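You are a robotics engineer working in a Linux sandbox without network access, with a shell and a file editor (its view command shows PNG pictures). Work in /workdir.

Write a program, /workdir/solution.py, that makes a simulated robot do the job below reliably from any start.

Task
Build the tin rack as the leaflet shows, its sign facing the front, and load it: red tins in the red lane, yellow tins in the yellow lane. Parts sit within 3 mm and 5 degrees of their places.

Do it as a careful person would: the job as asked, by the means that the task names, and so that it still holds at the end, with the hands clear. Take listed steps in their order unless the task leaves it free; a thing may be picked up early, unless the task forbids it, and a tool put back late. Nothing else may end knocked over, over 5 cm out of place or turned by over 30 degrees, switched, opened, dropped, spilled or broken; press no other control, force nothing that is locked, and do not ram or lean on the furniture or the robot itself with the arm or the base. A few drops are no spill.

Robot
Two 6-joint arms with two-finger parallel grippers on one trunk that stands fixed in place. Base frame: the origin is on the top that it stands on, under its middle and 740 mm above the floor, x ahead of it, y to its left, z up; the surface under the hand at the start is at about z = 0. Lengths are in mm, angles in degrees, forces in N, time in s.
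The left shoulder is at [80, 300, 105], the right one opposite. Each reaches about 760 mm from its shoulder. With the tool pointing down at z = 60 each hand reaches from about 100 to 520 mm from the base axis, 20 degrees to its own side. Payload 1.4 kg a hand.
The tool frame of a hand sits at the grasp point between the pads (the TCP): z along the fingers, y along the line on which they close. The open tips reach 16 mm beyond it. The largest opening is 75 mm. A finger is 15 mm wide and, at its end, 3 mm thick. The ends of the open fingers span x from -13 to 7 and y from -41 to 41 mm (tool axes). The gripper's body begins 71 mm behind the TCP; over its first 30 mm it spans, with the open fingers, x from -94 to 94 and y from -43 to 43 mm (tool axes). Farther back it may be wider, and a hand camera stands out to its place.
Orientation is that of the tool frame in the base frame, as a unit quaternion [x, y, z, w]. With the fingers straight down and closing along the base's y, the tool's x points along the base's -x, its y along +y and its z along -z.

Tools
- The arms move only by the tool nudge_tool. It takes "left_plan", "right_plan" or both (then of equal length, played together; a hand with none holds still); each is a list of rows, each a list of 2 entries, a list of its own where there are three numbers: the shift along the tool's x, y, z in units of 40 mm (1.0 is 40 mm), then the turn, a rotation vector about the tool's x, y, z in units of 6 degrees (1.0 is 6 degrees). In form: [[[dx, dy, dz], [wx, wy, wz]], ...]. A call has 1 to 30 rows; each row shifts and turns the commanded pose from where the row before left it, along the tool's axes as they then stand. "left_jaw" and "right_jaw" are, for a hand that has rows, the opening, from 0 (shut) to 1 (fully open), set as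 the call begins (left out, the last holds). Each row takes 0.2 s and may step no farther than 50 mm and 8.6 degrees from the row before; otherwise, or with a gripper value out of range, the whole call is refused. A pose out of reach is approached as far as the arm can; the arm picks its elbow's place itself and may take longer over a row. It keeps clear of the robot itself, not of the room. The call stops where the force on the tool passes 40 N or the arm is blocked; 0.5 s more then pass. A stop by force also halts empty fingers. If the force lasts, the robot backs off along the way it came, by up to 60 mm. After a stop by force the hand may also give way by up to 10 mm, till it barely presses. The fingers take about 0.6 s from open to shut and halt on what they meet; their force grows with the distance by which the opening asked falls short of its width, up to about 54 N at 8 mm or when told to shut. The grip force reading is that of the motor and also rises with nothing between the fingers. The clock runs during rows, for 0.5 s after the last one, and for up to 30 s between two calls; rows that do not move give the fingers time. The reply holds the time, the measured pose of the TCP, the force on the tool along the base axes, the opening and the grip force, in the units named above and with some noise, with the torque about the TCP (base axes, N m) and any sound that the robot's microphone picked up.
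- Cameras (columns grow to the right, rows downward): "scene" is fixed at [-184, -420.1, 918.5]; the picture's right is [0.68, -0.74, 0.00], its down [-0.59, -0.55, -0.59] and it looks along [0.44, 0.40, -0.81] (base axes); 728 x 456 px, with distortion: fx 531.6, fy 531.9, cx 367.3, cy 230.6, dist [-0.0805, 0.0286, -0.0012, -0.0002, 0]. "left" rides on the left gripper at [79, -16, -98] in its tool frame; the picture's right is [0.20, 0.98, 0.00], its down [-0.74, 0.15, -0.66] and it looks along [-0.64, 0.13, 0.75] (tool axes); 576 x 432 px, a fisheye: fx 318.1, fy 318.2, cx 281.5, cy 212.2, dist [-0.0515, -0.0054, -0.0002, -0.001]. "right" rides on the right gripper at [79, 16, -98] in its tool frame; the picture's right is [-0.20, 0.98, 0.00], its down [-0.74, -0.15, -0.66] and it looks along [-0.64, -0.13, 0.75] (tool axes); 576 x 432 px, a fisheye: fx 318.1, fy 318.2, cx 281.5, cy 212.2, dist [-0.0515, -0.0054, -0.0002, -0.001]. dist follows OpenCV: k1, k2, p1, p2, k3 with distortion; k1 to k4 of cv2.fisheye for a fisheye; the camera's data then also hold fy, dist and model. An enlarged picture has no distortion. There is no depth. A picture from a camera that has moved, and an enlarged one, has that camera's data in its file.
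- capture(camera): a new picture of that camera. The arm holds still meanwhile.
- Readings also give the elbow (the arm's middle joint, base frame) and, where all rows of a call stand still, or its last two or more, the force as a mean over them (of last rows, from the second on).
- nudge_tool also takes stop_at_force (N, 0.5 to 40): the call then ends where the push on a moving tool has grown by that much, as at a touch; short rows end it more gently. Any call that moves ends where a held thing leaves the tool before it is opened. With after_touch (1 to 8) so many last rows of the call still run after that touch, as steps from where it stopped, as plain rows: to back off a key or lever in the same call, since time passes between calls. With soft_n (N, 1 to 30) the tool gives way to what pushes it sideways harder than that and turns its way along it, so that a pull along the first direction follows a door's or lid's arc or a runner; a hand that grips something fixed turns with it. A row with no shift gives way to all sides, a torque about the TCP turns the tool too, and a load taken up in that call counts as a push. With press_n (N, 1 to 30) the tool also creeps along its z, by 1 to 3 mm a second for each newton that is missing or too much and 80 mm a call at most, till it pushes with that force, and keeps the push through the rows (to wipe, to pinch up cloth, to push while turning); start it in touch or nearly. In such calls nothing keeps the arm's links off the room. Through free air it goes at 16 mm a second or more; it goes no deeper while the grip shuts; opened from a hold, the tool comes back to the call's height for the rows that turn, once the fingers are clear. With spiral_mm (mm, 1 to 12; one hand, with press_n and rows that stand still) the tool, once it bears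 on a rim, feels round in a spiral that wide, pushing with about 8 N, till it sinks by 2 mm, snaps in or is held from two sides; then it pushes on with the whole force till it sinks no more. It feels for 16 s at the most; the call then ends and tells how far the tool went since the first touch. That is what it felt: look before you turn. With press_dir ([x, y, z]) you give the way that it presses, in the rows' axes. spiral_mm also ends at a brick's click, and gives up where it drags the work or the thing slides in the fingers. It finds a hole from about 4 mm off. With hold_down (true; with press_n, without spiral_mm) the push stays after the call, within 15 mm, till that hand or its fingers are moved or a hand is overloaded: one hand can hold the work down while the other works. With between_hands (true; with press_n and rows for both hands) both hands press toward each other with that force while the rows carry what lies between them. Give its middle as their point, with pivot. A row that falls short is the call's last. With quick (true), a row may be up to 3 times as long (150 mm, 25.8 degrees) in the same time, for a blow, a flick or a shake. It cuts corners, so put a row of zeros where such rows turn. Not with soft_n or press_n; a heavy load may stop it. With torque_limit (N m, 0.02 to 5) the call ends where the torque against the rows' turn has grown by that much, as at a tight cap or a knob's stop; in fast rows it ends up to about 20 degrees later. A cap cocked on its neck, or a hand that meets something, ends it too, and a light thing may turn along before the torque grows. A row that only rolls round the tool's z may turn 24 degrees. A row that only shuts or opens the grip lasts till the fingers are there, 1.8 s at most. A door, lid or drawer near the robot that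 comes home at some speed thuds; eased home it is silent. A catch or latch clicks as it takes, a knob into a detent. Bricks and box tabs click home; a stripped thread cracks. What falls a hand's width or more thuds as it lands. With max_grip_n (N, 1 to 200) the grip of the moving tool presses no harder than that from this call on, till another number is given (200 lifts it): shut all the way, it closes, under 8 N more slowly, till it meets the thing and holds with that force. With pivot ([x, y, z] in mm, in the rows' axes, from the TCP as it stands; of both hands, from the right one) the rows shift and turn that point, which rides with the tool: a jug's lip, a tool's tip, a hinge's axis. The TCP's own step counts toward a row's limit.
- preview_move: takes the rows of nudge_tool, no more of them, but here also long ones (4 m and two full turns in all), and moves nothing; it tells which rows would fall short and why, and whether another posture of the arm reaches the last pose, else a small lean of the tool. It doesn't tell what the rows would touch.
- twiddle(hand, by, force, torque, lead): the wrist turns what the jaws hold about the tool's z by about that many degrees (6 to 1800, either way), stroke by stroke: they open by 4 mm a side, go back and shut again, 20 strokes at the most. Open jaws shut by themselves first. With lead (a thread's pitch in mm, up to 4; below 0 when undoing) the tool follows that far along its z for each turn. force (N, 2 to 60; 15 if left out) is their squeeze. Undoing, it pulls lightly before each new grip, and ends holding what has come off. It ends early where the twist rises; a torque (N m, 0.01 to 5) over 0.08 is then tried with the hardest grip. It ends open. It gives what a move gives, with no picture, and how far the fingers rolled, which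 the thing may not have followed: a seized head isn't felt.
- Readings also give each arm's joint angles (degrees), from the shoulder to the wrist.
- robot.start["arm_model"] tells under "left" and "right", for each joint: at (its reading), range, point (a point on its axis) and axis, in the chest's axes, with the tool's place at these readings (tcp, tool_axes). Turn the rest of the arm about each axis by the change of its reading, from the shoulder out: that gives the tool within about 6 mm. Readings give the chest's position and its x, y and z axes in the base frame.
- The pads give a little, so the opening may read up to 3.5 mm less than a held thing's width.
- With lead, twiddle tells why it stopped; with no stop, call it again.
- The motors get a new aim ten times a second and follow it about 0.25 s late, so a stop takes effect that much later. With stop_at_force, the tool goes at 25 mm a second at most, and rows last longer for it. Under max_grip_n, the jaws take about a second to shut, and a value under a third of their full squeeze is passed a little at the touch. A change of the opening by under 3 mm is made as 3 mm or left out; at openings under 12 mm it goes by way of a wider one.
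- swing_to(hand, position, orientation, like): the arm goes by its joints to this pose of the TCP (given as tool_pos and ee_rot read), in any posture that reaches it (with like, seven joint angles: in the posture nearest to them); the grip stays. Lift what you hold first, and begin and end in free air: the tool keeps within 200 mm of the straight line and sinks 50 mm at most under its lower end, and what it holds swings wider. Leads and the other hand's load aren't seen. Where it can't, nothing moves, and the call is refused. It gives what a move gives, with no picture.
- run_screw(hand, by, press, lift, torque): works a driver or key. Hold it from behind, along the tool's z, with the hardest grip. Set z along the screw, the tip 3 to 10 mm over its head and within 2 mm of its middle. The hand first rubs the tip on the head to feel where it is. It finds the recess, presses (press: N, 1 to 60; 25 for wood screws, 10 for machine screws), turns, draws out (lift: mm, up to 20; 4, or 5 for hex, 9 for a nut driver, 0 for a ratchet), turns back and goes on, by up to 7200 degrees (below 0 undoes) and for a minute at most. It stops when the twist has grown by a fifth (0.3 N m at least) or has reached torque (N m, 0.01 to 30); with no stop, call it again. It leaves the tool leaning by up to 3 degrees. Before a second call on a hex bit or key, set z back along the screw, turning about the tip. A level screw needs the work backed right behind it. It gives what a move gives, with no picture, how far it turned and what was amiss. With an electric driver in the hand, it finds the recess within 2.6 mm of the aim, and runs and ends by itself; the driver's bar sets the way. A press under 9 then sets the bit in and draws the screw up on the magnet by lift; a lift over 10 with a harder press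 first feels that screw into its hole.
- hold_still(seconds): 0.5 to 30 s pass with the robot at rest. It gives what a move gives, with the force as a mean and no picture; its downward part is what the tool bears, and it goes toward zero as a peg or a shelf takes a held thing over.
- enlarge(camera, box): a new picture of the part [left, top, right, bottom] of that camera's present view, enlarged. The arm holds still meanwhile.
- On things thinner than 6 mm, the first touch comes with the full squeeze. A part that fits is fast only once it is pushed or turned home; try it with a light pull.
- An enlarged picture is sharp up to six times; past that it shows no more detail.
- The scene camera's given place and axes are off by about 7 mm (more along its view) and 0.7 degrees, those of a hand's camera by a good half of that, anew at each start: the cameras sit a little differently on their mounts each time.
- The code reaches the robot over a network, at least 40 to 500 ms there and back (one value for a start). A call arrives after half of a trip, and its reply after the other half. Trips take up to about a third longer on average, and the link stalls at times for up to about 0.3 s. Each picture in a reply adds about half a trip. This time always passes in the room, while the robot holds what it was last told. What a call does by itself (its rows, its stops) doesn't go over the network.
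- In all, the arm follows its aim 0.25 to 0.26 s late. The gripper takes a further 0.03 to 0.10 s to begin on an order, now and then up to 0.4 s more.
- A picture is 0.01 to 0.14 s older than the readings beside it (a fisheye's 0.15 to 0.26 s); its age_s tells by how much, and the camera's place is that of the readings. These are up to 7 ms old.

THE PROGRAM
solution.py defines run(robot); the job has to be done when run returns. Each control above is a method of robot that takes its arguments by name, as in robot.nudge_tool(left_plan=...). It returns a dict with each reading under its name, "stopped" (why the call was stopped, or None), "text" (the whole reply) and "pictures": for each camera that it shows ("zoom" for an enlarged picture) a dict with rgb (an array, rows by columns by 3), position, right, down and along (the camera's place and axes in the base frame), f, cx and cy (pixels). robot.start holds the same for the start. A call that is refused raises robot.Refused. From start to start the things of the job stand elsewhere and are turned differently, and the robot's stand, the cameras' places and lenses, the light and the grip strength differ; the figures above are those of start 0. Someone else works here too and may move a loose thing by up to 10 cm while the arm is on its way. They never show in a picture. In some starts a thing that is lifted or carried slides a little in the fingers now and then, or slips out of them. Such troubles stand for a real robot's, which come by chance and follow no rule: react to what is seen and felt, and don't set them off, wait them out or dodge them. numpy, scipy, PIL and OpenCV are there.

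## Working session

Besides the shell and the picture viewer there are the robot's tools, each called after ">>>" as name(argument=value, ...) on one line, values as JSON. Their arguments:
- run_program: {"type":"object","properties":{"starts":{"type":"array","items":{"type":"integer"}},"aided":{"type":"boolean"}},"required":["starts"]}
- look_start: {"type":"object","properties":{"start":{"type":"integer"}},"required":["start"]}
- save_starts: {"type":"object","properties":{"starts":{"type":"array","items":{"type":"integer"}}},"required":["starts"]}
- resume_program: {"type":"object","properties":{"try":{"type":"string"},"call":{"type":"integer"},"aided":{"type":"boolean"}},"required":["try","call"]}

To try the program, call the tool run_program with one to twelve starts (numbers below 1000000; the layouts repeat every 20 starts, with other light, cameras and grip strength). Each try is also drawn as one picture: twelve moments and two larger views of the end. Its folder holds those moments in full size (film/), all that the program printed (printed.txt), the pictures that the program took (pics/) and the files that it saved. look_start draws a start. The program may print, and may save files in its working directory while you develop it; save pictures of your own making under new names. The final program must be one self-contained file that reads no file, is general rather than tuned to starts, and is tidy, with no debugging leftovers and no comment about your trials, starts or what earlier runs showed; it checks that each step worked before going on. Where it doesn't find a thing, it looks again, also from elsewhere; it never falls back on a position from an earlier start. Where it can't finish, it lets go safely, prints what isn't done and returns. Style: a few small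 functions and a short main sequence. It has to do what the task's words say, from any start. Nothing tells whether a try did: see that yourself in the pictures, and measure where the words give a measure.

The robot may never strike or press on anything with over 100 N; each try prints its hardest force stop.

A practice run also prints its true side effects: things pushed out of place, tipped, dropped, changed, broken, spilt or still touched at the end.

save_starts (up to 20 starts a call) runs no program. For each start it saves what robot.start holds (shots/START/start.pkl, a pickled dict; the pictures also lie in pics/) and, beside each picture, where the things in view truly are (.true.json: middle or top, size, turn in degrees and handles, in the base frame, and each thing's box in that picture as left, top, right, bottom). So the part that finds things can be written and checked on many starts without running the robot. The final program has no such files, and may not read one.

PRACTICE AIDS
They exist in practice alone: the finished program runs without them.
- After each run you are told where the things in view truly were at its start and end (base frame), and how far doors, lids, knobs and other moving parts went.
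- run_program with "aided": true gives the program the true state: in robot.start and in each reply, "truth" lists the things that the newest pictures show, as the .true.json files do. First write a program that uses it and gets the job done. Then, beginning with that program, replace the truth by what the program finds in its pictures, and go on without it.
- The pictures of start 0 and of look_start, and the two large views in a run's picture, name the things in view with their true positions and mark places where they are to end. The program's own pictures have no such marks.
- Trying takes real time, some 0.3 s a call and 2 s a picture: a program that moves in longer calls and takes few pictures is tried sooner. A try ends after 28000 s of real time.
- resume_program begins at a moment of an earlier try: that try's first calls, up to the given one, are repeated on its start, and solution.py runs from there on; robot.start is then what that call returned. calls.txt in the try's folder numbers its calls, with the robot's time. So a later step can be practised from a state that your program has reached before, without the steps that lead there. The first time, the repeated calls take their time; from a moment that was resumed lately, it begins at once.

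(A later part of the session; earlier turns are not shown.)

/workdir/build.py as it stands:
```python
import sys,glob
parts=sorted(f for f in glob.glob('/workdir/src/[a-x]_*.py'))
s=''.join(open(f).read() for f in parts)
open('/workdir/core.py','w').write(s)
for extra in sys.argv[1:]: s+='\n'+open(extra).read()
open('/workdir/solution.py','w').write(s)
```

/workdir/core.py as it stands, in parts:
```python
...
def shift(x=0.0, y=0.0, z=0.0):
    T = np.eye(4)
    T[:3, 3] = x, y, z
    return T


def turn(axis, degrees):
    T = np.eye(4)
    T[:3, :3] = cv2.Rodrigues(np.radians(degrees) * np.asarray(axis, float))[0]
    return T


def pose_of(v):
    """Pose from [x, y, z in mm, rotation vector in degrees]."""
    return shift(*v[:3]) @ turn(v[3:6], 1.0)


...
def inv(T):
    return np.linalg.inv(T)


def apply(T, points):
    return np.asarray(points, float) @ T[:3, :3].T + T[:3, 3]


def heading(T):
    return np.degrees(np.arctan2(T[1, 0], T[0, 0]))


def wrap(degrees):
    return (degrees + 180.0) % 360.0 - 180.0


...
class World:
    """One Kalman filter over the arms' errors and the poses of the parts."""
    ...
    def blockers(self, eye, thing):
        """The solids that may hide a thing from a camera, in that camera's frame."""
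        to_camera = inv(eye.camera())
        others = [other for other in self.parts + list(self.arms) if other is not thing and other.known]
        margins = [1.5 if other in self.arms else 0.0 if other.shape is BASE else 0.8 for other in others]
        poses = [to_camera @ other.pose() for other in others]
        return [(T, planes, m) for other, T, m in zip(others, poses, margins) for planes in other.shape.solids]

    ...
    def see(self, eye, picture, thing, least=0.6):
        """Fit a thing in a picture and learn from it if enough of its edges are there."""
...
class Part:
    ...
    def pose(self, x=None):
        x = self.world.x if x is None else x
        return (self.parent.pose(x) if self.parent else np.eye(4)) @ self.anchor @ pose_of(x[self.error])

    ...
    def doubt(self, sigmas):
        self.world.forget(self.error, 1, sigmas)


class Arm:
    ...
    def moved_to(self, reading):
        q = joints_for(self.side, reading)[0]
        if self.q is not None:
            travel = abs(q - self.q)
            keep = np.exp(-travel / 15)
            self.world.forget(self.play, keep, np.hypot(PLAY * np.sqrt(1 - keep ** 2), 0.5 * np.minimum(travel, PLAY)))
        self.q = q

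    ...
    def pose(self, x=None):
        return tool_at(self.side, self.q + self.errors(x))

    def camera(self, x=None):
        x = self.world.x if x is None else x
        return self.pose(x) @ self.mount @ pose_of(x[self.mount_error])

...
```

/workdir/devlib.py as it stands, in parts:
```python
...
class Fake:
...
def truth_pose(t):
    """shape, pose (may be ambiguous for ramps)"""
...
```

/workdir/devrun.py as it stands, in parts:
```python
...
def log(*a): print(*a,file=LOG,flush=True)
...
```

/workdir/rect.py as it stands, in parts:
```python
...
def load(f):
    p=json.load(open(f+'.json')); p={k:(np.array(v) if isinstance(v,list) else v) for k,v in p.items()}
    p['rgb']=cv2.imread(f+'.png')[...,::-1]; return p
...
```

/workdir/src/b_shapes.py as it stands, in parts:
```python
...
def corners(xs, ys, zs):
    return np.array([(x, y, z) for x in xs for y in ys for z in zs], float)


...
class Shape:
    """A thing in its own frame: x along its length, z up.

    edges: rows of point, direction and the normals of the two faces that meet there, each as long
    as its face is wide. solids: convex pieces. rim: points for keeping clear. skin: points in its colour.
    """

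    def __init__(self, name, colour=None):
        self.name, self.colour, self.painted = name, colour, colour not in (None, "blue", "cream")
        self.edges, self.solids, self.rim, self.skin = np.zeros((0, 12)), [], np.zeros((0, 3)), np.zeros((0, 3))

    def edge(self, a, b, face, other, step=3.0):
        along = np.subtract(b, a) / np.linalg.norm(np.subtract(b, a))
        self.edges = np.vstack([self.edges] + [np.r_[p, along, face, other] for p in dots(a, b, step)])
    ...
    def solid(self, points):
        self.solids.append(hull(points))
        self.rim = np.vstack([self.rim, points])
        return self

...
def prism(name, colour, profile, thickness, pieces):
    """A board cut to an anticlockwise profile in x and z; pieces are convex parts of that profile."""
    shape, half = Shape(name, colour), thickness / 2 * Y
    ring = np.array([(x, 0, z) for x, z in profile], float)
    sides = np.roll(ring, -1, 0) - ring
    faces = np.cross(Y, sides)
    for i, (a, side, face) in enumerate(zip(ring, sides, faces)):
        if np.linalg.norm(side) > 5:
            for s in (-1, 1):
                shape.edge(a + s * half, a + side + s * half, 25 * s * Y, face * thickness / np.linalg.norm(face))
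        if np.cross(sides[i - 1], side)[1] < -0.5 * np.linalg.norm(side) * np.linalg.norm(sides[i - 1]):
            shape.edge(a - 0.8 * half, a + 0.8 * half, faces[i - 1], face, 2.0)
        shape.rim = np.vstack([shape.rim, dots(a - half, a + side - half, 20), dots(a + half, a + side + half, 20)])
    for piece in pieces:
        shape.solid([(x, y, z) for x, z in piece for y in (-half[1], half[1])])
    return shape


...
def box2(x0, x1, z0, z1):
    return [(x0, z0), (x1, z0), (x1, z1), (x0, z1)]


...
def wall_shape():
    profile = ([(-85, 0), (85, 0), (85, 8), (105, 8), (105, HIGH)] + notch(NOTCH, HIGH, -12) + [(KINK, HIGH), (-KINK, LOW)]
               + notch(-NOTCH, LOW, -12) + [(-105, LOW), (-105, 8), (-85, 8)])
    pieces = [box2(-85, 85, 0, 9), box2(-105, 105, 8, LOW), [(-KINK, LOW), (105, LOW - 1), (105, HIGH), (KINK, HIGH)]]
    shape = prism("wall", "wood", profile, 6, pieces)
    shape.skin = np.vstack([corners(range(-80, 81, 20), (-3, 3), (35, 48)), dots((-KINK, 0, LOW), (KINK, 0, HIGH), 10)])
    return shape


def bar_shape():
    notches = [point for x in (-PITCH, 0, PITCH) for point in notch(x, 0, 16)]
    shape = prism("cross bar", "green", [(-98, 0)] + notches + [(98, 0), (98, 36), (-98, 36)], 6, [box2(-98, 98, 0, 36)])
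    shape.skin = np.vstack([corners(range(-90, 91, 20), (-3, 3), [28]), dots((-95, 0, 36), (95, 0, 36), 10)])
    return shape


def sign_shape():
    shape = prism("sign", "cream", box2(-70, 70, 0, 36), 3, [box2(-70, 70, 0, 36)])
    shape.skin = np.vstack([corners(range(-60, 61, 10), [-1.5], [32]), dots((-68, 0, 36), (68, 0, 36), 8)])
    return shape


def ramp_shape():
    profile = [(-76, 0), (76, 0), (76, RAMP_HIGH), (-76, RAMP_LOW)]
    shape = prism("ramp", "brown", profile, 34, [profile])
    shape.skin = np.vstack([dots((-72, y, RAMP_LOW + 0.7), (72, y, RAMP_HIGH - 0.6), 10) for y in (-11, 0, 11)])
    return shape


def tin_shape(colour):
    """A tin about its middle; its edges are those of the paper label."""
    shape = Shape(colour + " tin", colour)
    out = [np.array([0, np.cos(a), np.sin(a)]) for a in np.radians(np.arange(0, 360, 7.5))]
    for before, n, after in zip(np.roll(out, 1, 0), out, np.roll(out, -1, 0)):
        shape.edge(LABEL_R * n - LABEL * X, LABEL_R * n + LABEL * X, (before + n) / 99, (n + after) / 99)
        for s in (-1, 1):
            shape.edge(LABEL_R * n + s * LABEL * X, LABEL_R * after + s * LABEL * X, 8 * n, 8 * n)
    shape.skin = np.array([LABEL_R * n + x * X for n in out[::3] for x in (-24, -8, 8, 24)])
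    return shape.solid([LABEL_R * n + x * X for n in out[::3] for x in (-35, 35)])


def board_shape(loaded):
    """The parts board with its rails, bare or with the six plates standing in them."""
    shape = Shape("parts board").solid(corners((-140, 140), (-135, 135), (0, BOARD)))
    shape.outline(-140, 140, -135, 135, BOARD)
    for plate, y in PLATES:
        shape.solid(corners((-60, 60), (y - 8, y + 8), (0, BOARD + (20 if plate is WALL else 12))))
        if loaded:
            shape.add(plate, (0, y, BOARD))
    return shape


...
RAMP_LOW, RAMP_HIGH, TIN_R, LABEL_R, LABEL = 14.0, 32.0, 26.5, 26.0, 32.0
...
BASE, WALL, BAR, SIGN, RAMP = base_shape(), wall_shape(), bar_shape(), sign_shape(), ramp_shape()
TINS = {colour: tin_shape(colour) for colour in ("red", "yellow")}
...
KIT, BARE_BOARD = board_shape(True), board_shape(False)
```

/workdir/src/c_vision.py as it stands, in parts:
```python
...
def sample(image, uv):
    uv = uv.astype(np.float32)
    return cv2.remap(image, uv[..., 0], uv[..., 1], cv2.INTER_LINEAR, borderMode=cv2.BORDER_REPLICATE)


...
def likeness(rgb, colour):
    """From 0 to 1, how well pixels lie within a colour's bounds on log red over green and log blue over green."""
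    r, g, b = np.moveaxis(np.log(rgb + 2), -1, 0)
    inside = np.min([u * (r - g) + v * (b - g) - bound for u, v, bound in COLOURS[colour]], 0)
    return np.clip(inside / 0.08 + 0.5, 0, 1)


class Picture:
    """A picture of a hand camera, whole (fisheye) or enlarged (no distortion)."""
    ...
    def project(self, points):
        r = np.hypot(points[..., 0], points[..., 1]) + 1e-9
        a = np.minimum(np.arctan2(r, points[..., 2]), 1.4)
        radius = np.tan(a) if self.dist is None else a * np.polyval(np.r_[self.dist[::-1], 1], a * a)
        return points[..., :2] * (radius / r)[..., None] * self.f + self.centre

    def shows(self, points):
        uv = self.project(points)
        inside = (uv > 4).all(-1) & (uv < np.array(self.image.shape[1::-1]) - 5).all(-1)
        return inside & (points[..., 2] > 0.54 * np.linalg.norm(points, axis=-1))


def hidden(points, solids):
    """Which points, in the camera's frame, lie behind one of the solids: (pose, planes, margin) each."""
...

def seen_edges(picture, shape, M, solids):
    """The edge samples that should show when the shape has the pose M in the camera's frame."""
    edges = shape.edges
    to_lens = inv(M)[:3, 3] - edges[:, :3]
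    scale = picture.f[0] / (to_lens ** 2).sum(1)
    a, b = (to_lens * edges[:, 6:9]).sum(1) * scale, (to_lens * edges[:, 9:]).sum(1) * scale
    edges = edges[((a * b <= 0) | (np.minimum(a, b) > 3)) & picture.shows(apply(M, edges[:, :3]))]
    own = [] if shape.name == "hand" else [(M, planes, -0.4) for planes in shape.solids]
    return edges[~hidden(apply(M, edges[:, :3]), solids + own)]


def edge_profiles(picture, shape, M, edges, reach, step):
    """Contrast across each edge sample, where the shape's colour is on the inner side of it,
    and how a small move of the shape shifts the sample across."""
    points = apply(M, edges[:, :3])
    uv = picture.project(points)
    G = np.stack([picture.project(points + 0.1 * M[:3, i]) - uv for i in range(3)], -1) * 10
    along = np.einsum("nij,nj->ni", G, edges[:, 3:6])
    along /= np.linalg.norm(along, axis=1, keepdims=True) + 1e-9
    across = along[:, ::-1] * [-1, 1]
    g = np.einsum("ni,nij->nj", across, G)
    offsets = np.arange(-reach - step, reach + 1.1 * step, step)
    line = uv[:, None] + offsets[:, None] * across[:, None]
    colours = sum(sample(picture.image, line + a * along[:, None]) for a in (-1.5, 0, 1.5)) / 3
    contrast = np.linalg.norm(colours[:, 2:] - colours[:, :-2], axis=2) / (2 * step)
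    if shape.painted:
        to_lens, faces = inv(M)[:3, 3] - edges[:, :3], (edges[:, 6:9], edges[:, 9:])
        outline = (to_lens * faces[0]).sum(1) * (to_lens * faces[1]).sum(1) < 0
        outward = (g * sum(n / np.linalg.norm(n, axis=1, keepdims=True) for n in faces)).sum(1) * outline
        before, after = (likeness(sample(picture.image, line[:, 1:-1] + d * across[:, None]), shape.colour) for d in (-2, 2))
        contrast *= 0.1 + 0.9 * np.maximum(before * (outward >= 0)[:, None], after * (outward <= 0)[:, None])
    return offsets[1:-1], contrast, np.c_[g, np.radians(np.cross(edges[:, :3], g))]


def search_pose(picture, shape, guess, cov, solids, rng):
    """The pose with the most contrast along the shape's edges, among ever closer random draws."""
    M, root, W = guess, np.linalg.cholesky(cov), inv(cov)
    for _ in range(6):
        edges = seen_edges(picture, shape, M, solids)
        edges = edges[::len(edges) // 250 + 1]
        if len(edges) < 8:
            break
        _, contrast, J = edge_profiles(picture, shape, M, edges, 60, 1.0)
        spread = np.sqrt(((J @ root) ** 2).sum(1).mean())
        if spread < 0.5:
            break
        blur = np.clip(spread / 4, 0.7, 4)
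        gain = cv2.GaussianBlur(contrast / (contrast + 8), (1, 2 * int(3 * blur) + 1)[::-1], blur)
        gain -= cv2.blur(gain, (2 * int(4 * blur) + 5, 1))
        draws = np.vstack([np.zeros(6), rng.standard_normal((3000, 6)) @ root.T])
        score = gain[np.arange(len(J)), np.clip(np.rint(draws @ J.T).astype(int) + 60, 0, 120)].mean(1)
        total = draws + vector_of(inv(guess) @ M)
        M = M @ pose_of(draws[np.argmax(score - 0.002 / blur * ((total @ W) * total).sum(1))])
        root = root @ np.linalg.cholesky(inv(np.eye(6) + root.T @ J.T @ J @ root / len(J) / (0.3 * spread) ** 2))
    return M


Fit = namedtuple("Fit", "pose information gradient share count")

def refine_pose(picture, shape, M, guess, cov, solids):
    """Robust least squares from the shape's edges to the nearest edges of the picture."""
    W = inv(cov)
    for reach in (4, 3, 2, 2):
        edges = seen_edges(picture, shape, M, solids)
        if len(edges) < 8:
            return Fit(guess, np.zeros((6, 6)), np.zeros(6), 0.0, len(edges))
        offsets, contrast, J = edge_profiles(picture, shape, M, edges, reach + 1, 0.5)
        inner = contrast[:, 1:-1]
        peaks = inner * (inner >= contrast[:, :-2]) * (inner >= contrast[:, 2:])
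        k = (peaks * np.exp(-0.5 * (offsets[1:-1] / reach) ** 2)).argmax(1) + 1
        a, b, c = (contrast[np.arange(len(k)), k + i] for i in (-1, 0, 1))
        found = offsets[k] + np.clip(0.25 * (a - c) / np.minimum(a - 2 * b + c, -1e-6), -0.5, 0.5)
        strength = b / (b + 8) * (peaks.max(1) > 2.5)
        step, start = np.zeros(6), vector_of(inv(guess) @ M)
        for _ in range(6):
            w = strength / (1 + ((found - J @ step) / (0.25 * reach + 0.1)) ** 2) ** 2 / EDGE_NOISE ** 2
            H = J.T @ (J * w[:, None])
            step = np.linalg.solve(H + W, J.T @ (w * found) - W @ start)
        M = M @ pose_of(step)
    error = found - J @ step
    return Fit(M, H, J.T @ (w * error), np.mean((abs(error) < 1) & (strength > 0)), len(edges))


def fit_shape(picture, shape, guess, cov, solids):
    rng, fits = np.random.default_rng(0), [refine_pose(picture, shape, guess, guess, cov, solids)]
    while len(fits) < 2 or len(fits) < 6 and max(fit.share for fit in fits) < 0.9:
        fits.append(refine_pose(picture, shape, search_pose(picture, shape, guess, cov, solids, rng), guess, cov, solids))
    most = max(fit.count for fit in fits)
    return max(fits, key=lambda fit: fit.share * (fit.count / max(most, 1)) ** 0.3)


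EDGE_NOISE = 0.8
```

View /workdir/v/a.png

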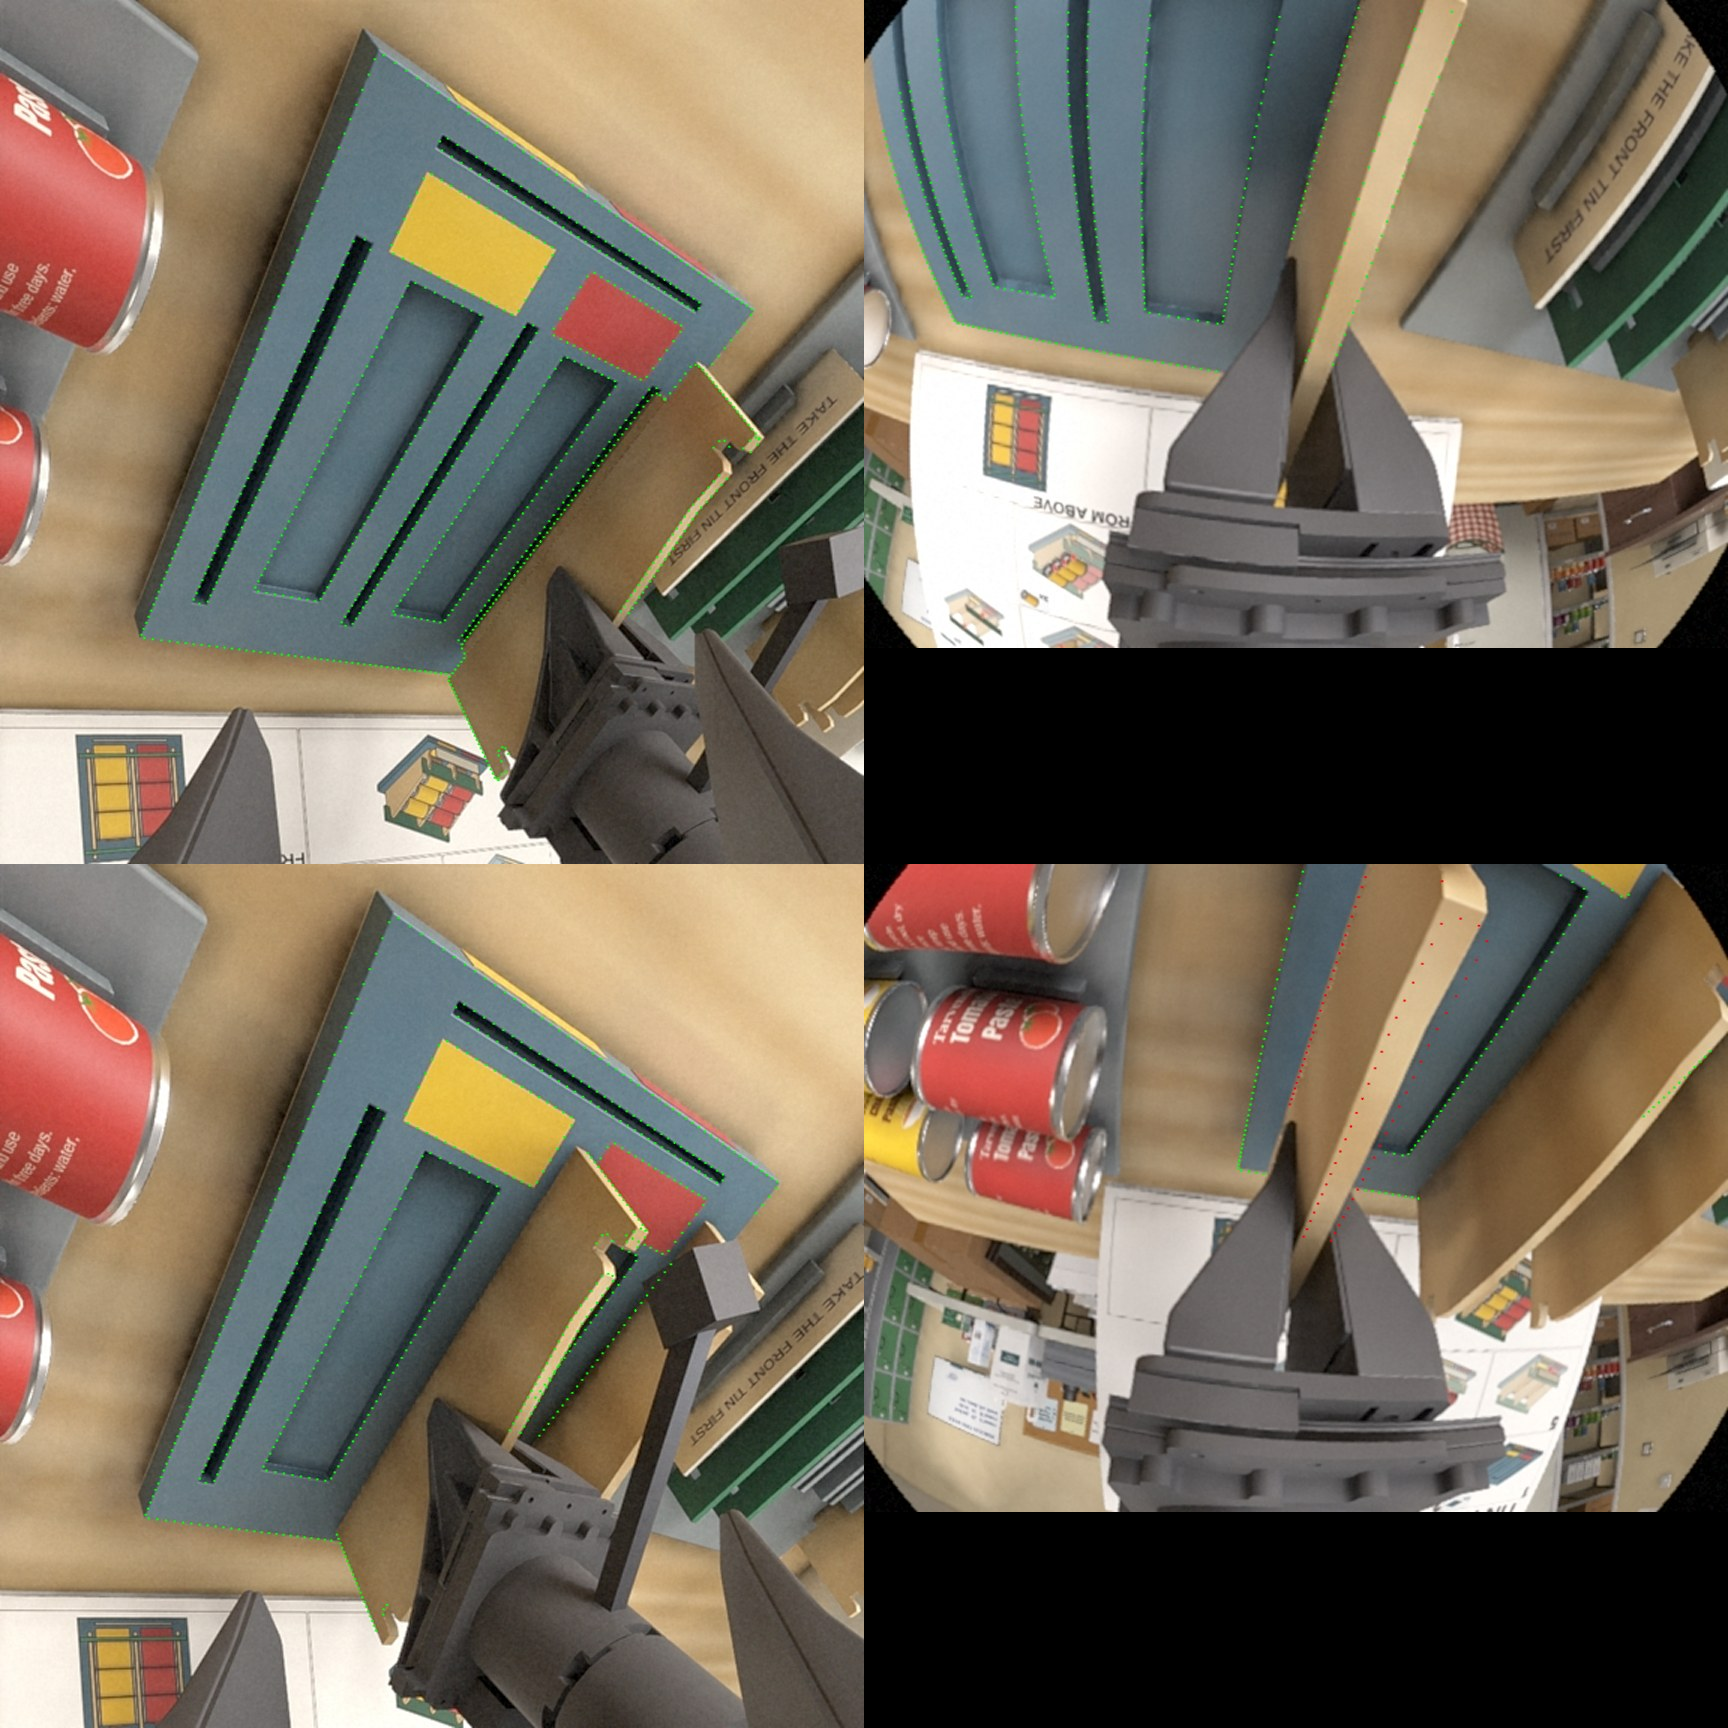

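```bash
cd /workdir
python3 - <<'E'
import json,glob,numpy as np
from collections import defaultdict
D=defaultdict(list)
for i in range(20):
    T={}
    for f in glob.glob(f'/workdir/shots/{i}/pics/*.true.json')+glob.glob(f'/workdir/shots/{i}/*.true.json'):
        j=json.load(open(f)); j=j if isinstance(j,list) else [v for v in j.values() if isinstance(v,list)][0]
        for t in j: T[(t['name'],tuple(t['centre']))]=t
    walls=[t['centre'] for t in T.values() if t['name']=='lane wall']
    base=[t for t in T.values() if t['name']=='tin rack base'][0]
    for t in T.values():
        if t['name'] not in('lane wall','cross bar','rack sign','tomato paste tin','chilli paste tin','tin rack base','lane ramp'):
            D[t['name']].append((i,[int(v) for v in t['centre']],[int(v) for v in t['size']],int(t['yaw']),'lastwall',max(w[1] for w in walls) if walls else None,'base',base['centre'][:2]))
for k,v in D.items():
    print(k,len(v))
    for x in v[:7]: print('  ',x)
E
```

```text
tin board 9
   (0, [318, -248, 9], [310, 280, 17], -102, 'lastwall', 468.0, 'base', [318.0, 66.0])
   (1, [340, -217, 9], [310, 280, 17], -89, 'lastwall', 523.0, 'base', [353.0, 121.0])
   (2, [344, -212, 9], [310, 280, 17], -92, 'lastwall', 523.0, 'base', [304.0, 98.0])
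   (4, [317, -276, 9], [310, 280, 17], -96, 'lastwall', 420.0, 'base', [323.0, 27.0])
   (7, [345, -270, 9], [310, 280, 17], -90, 'lastwall', 433.0, 'base', [339.0, 28.0])
   (11, [337, -311, 9], [310, 280, 17], -92, 'lastwall', 431.0, 'base', [366.0, 44.0])
   (13, [299, -267, 9], [310, 280, 17], -91, 'lastwall', 422.0, 'base', [269.0, 31.0])
plywood parts board 11
   (3, [338, 402, 15], [270, 280, 29], -88, 'lastwall', 517.0, 'base', [318.0, 132.0])
   (5, [345, 360, 15], [270, 280, 29], -90, 'lastwall', 475.0, 'base', [307.0, 81.0])
   (6, [295, 360, 15], [270, 280, 29], -90, 'lastwall', 475.0, 'base', [270.0, 90.0])
   (8, [296, 408, 15], [270, 280, 29], -88, 'lastwall', 523.0, 'base', [284.0, 118.0])
   (9, [338, 368, 15], [270, 280, 29], -91, 'lastwall', 483.0, 'base', [338.0, 67.0])
   (10, [344, 305, 15], [270, 280, 29], -89, 'lastwall', 420.0, 'base', [323.0, 0.0])
   (12, [287, 413, 15], [270, 280, 29], -84, 'lastwall', 528.0, 'base', [295.0, 117.0])
```

```bash
cd /workdir && python3 - <<'E'
import re
s=open('/workdir/src/b_shapes.py').read()
# skin -> patches seen from above
s=re.sub(r'\n    shape\.skin = .*','',s)
s=s.replace('''    as its face is wide. solids: convex pieces. rim: points for keeping clear. skin: points in its colour.
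''','''    as its face is wide. solids: convex pieces. rim: points for keeping clear.
''')
s=s.replace("self.edges, self.solids, self.rim, self.skin = np.zeros((0, 12)), [], np.zeros((0, 3)), np.zeros((0, 3))","self.edges, self.solids, self.rim = np.zeros((0, 12)), [], np.zeros((0, 3))")
s=s.replace('''    shape = prism("wall", "wood", profile, 6, pieces)
    return shape''','''    return prism("wall", "wood", profile, 6, pieces)''')
s=s.replace('''    shape = prism("cross bar", "green", [(-98, 0)] + notches + [(98, 0), (98, 36), (-98, 36)], 6, [box2(-98, 98, 0, 36)])
    return shape''','''    return prism("cross bar", "green", [(-98, 0)] + notches + [(98, 0), (98, 36), (-98, 36)], 6, [box2(-98, 98, 0, 36)])''')
s=s.replace('''    shape = prism("sign", "cream", box2(-70, 70, 0, 36), 3, [box2(-70, 70, 0, 36)])
    return shape''','''    return prism("sign", "cream", box2(-70, 70, 0, 36), 3, [box2(-70, 70, 0, 36)])''')
s=s.replace('''    shape = prism("ramp", "brown", profile, 34, [profile])
    return shape''','''    return prism("ramp", "brown", profile, 34, [profile])''')
s=s.replace('''    shape = Shape("parts board").solid(''','''    shape = Shape("parts board", "green").solid(''')
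s=s.replace('''self.name, self.colour, self.painted = name, colour, colour not in (None, "blue", "cream")''','''self.name, self.colour, self.painted, self.thickness = name, colour, False, 0.0''')
s=s.replace('''    shape, half = Shape(name, colour), thickness / 2 * Y
''','''    shape, half = Shape(name, colour), thickness / 2 * Y
    shape.painted, shape.thickness = colour != "cream", thickness
''')
s=s.replace('''    shape = Shape(colour + " tin", colour)
''','''    shape = Shape(colour + " tin", colour)
    shape.painted, shape.thickness = True, 2 * TIN_R
''')
open('/workdir/src/b_shapes.py','w').write(s)

s=open('/workdir/src/c_vision.py').read()
a=s.index('def seen_edges'); b=s.index('def edge_profiles')
s=s[:a]+'''def facing_edges(picture, shape, M):
    """The edge samples that would show if nothing were in the way, with the shape at M in the camera's frame."""
    edges = shape.edges
    to_lens = inv(M)[:3, 3] - edges[:, :3]
    scale = picture.f[0] / (to_lens ** 2).sum(1)
    a, b = (to_lens * edges[:, 6:9]).sum(1) * scale, (to_lens * edges[:, 9:]).sum(1) * scale
    edges = edges[(a * b <= 0) | (np.minimum(a, b) > 3)]
    own = [] if shape.name == "hand" else [(M, planes, -0.4) for planes in shape.solids]
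    return edges[~hidden(apply(M, edges[:, :3]), own)]


def seen_edges(picture, shape, M, solids):
    edges = facing_edges(picture, shape, M)
    edges = edges[picture.shows(apply(M, edges[:, :3]))]
    return edges[~hidden(apply(M, edges[:, :3]), solids)]


'''+s[b:]
s=s.replace('''def search_pose(picture, shape, guess, cov, solids, rng):''','''def search_pose(picture, shape, guess, cov, solids, rng):''')
s=s.replace('"pose information gradient share count"','"pose information gradient share count cover"')
s=s.replace("np.zeros(6), 0.0, len(edges))","np.zeros(6), 0.0, 0, 0.0)")
s=s.replace('''    return Fit(M, H, J.T @ (w * error), np.mean((abs(error) < 1) & (strength > 0)), len(edges))''','''    share, cover = np.mean((abs(error) < 1) & (strength > 0)), len(edges) / max(len(facing_edges(picture, shape, M)), 1)
    return Fit(M, H, J.T @ (w * error), share, len(edges), cover)''')
a=s.index('def fit_shape'); b=s.index('EDGE_NOISE = 0.8')
s=s[:a]+'''def merit(fit):
    return fit.share * fit.cover ** 0.3


def fit_shape(picture, shape, guess, cov, solids):
    """The best of several fits; with a wide doubt they set out from poses drawn at random."""
    rng, fits = np.random.default_rng(0), [refine_pose(picture, shape, guess, guess, cov, solids)]
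    wide = np.trace(cov[3:, 3:]) > 100
    while len(fits) < 2 or len(fits) < (24 if wide else 5) and max(fit.share for fit in fits) < 0.88:
        start = guess @ pose_of(rng.multivariate_normal(np.zeros(6), cov)) if wide and len(fits) > 1 else guess
        found = search_pose(picture, shape, start, cov * (0.3 if wide else 1), solids, rng)
        fits.append(refine_pose(picture, shape, found, guess, cov, solids))
    return max(fits, key=merit)


def sightings(picture, camera, solids, colour, patches, level):
    """Places and headings, best first, where rectangles (y, length, width) at a height stand out in a colour."""
    xs, ys = np.arange(60, 740, 4), np.arange(-640, 700, 4)
    points = apply(inv(camera), corners(xs, ys, [level]))
    likely = likeness(sample(picture.image, picture.project(points).reshape(len(xs), -1, 2)), colour)
    clear = (picture.shows(points) & ~hidden(points, solids)).reshape(likely.shape)
    view, near = np.where(clear, likely, 0.25).astype(np.float32), corners(*[np.arange(-180, 181, 4)] * 2, [0])
    scores = []
    for yaw in range(0, 180, 5):
        x, y, _ = apply(turn(Z, -yaw), near).T.reshape(3, 91, 91)
        outside = np.min([np.maximum(abs(x) - length / 2, abs(y - at) - width / 2) for at, length, width in patches], 0)
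        inner, ring = outside <= 0, (outside > 5) & (outside < 18)
        scores.append(cv2.filter2D(view, -1, inner / inner.sum() - ring / ring.sum()))
    best, yaws, found = np.max(scores, 0), 5 * np.argmax(scores, 0), []
    while best.max() > 0.25 and len(found) < 8:
        i, j = np.unravel_index(best.argmax(), best.shape)
        found.append(shift(xs[i], ys[j]) @ turn(Z, yaws[i, j]))
        best[max(i - 9, 0):i + 10, max(j - 9, 0):j + 10] = 0
    return found


'''+s[b:]
open('/workdir/src/c_vision.py','w').write(s)
E
grep -n "skin" src/*.py; cat > t10.py <<'E'
from devlib import *
# coarse detection test
SIGNS={'base':(BASE,'blue',[(0,200,244)],21),'kit':(KIT,'green',[(-23,196,12),(23,196,12)],38),'ramp':(RAMP,'brown',[(0,152,36)],24),
 'red':(TINS['red'],'red',[(0,64,52)],42),'yellow':(TINS['yellow'],'yellow',[(0,64,52)],42)}
for st in (3,8,11,14,15,17):
    d=pickle.load(open(f'runs/009_start{st}/log.pkl','rb'))
    w=World(Fake(d['start']))
    for arm in w.arms:
        pic=Picture(d['start']['pictures'][arm.side]); w.see(arm,pic,arm)
    tr=[truth_pose(t) for t in d['start']['truth']]
    tr.append((KIT,[T for s,T in tr if s is SIGN][0]@shift(0,69,0)))
    for i,names in ((0,['base']),(1,['kit']),(2,['kit']),(3,['base']),(4,['ramp','red','yellow']),(6,['ramp'])):
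        l=d['log'][i]; arm=getattr(w,l['side']); pic=Picture(l['pic']); arm.moved_to(pic.pose@inv(arm.mount))
        for n in names:
            sh,col,pat,lev=SIGNS[n]; t0=time.process_time()
            S=sightings(pic,arm.camera(),w.blockers(arm,None),col,pat,lev)
            out=[]
            for T in S:
                e=min(((np.linalg.norm(T[:2,3]-U[:2,3]),wrap(2*(heading(T)-heading(U)))/2) for s,U in tr if s is sh))
                out.append('%.0f/%.0f'%e)
            print(st,i,n,' '.join(out),end=' | ')
    print('%.2f'%(time.process_time()-t0))
E
python3 build.py && python3 t10.py
```

```text
3 0 base 13/0 50/0 32/0 49/0 67/-80 90/0 44/-85 75/-50 | 3 1 kit 8/-2 48/-2 33/-2 88/-2 73/-2 45/-2 49/-2 65/-2 | 3 2 kit 6/-2 45/-2 36/-2 85/-2 44/-2 63/-2 76/-2 125/-2 | 3 3 base 4/0 36/5 39/0 59/15 83/-80 59/75 42/0 78/30 | 3 4 ramp 4/0 45/0 151/5 21/0 211/10 37/0 222/-25 182/55 | 3 4 red 4/-2 5/-2 7/-87 | 3 4 yellow 5/-2 4/-2 6/-12 271/-7 | 3 6 ramp 9/0 7/0 189/55 49/0 32/0 164/-45 122/-50 46/0 | 0.68
8 0 base 7/-1 48/-1 47/4 37/-1 64/-76 88/-1 50/79 35/-31 | 8 1 kit 12/3 51/-2 29/-2 69/-2 92/3 48/3 70/3 49/-2 | 8 2 kit 6/-2 40/-2 41/-2 80/-2 81/-2 42/-2 50/-2 120/-2 | 8 3 base 18/-1 59/9 42/-1 82/-76 44/74 66/19 83/19 48/-1 | 8 4 ramp 15/3 43/-1 49/-1 69/-1 138/49 131/-11 41/3 63/3 | 8 4 red 1/-11 9/0 20/-10 | 8 4 yellow 9/-1 20/-10 9/-11 300/-15 292/-16 | 8 6 ramp 21/3 25/-1 198/19 36/-6 193/19 59/-1 30/3 70/8 | 0.61
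11 0 base 15/-6 58/-6 27/-6 56/-81 50/79 98/-6 37/34 81/-66 | 11 1 kit 10/1 42/1 41/1 82/1 34/1 80/1 58/1 52/1 | 11 2 kit 10/1 42/1 40/1 82/1 79/1 38/1 54/1 68/1 | 11 3 base 4/4 38/4 43/4 52/79 44/4 78/4 36/44 58/64 | 11 4 ramp 3/3 2/-2 41/3 40/-2 40/3 40/-2 395/83 452/-7 | 11 4 red 3/-3 3/-3 2/-3 | 11 4 yellow 6/-3 10/-3 249/-78 | 11 6 ramp 2/3 40/3 415/-87 40/3 357/-62 312/-62 81/3 402/83 | 0.59
14 0 base 54/-3 93/-23 38/-23 18/-3 100/87 78/2 134/-3 74/-48 | 14 1 kit 20/-3 45/2 44/2 83/2 84/-3 66/2 84/2 71/2 | 14 2 kit 33/-3 63/-3 39/-3 99/-3 74/2 76/-3 16/-3 50/-3 | 14 3 base 9/2 39/2 43/2 36/82 48/37 43/-53 78/2 64/77 | 14 4 ramp 23/2 10/1 64/2 156/-63 27/7 188/-68 35/-4 48/1 | 14 4 red 1/-9 4/-9 1/-9 157/76 | 14 4 yellow 4/-9 9/-4 277/-9 208/71 | 14 6 ramp 12/2 55/2 35/7 185/-58 221/-53 77/12 95/7 293/-68 | 0.61
15 0 base 9/5 40/5 57/-75 42/5 48/80 80/5 49/30 33/50 | 15 1 kit 9/5 37/5 45/5 76/0 85/5 56/5 37/5 116/5 | 15 2 kit 35/5 17/5 73/5 49/0 113/5 60/5 77/5 36/5 | 15 3 base 9/0 48/0 33/0 47/0 88/0 46/-80 66/-75 75/-50 | 15 4 ramp 2/-5 41/-5 260/15 267/10 269/-15 39/-5 304/-60 81/-5 | 15 4 red 7/10 11/11 11/11 82/-70 | 15 4 yellow 10/10 4/10 16/11 211/-69 209/-70 | 15 6 ramp 11/-5 7/-5 273/30 29/-5 51/0 284/30 268/30 44/-5 | 0.59
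17 0 base 18/1 51/1 38/1 57/26 24/-34 76/-54 50/76 90/1 | 17 1 kit 15/2 55/2 25/2 95/2 66/2 58/2 50/2 87/2 | 17 2 kit 14/2 34/2 49/2 74/2 35/2 87/-3 56/2 44/2 | 17 3 base 13/-4 33/-4 50/1 33/-29 50/41 40/76 65/26 61/-74 | 17 4 ramp 28/0 18/-4 60/1 58/0 28/-4 290/0 41/0 325/50 | 17 4 red 10/-6 12/-6 14/-16 | 17 4 yellow 12/-17 20/-15 13/-16 | 17 6 ramp 21/1 259/45 64/1 22/-4 378/-45 225/45 357/35 338/10 | 0.59
```

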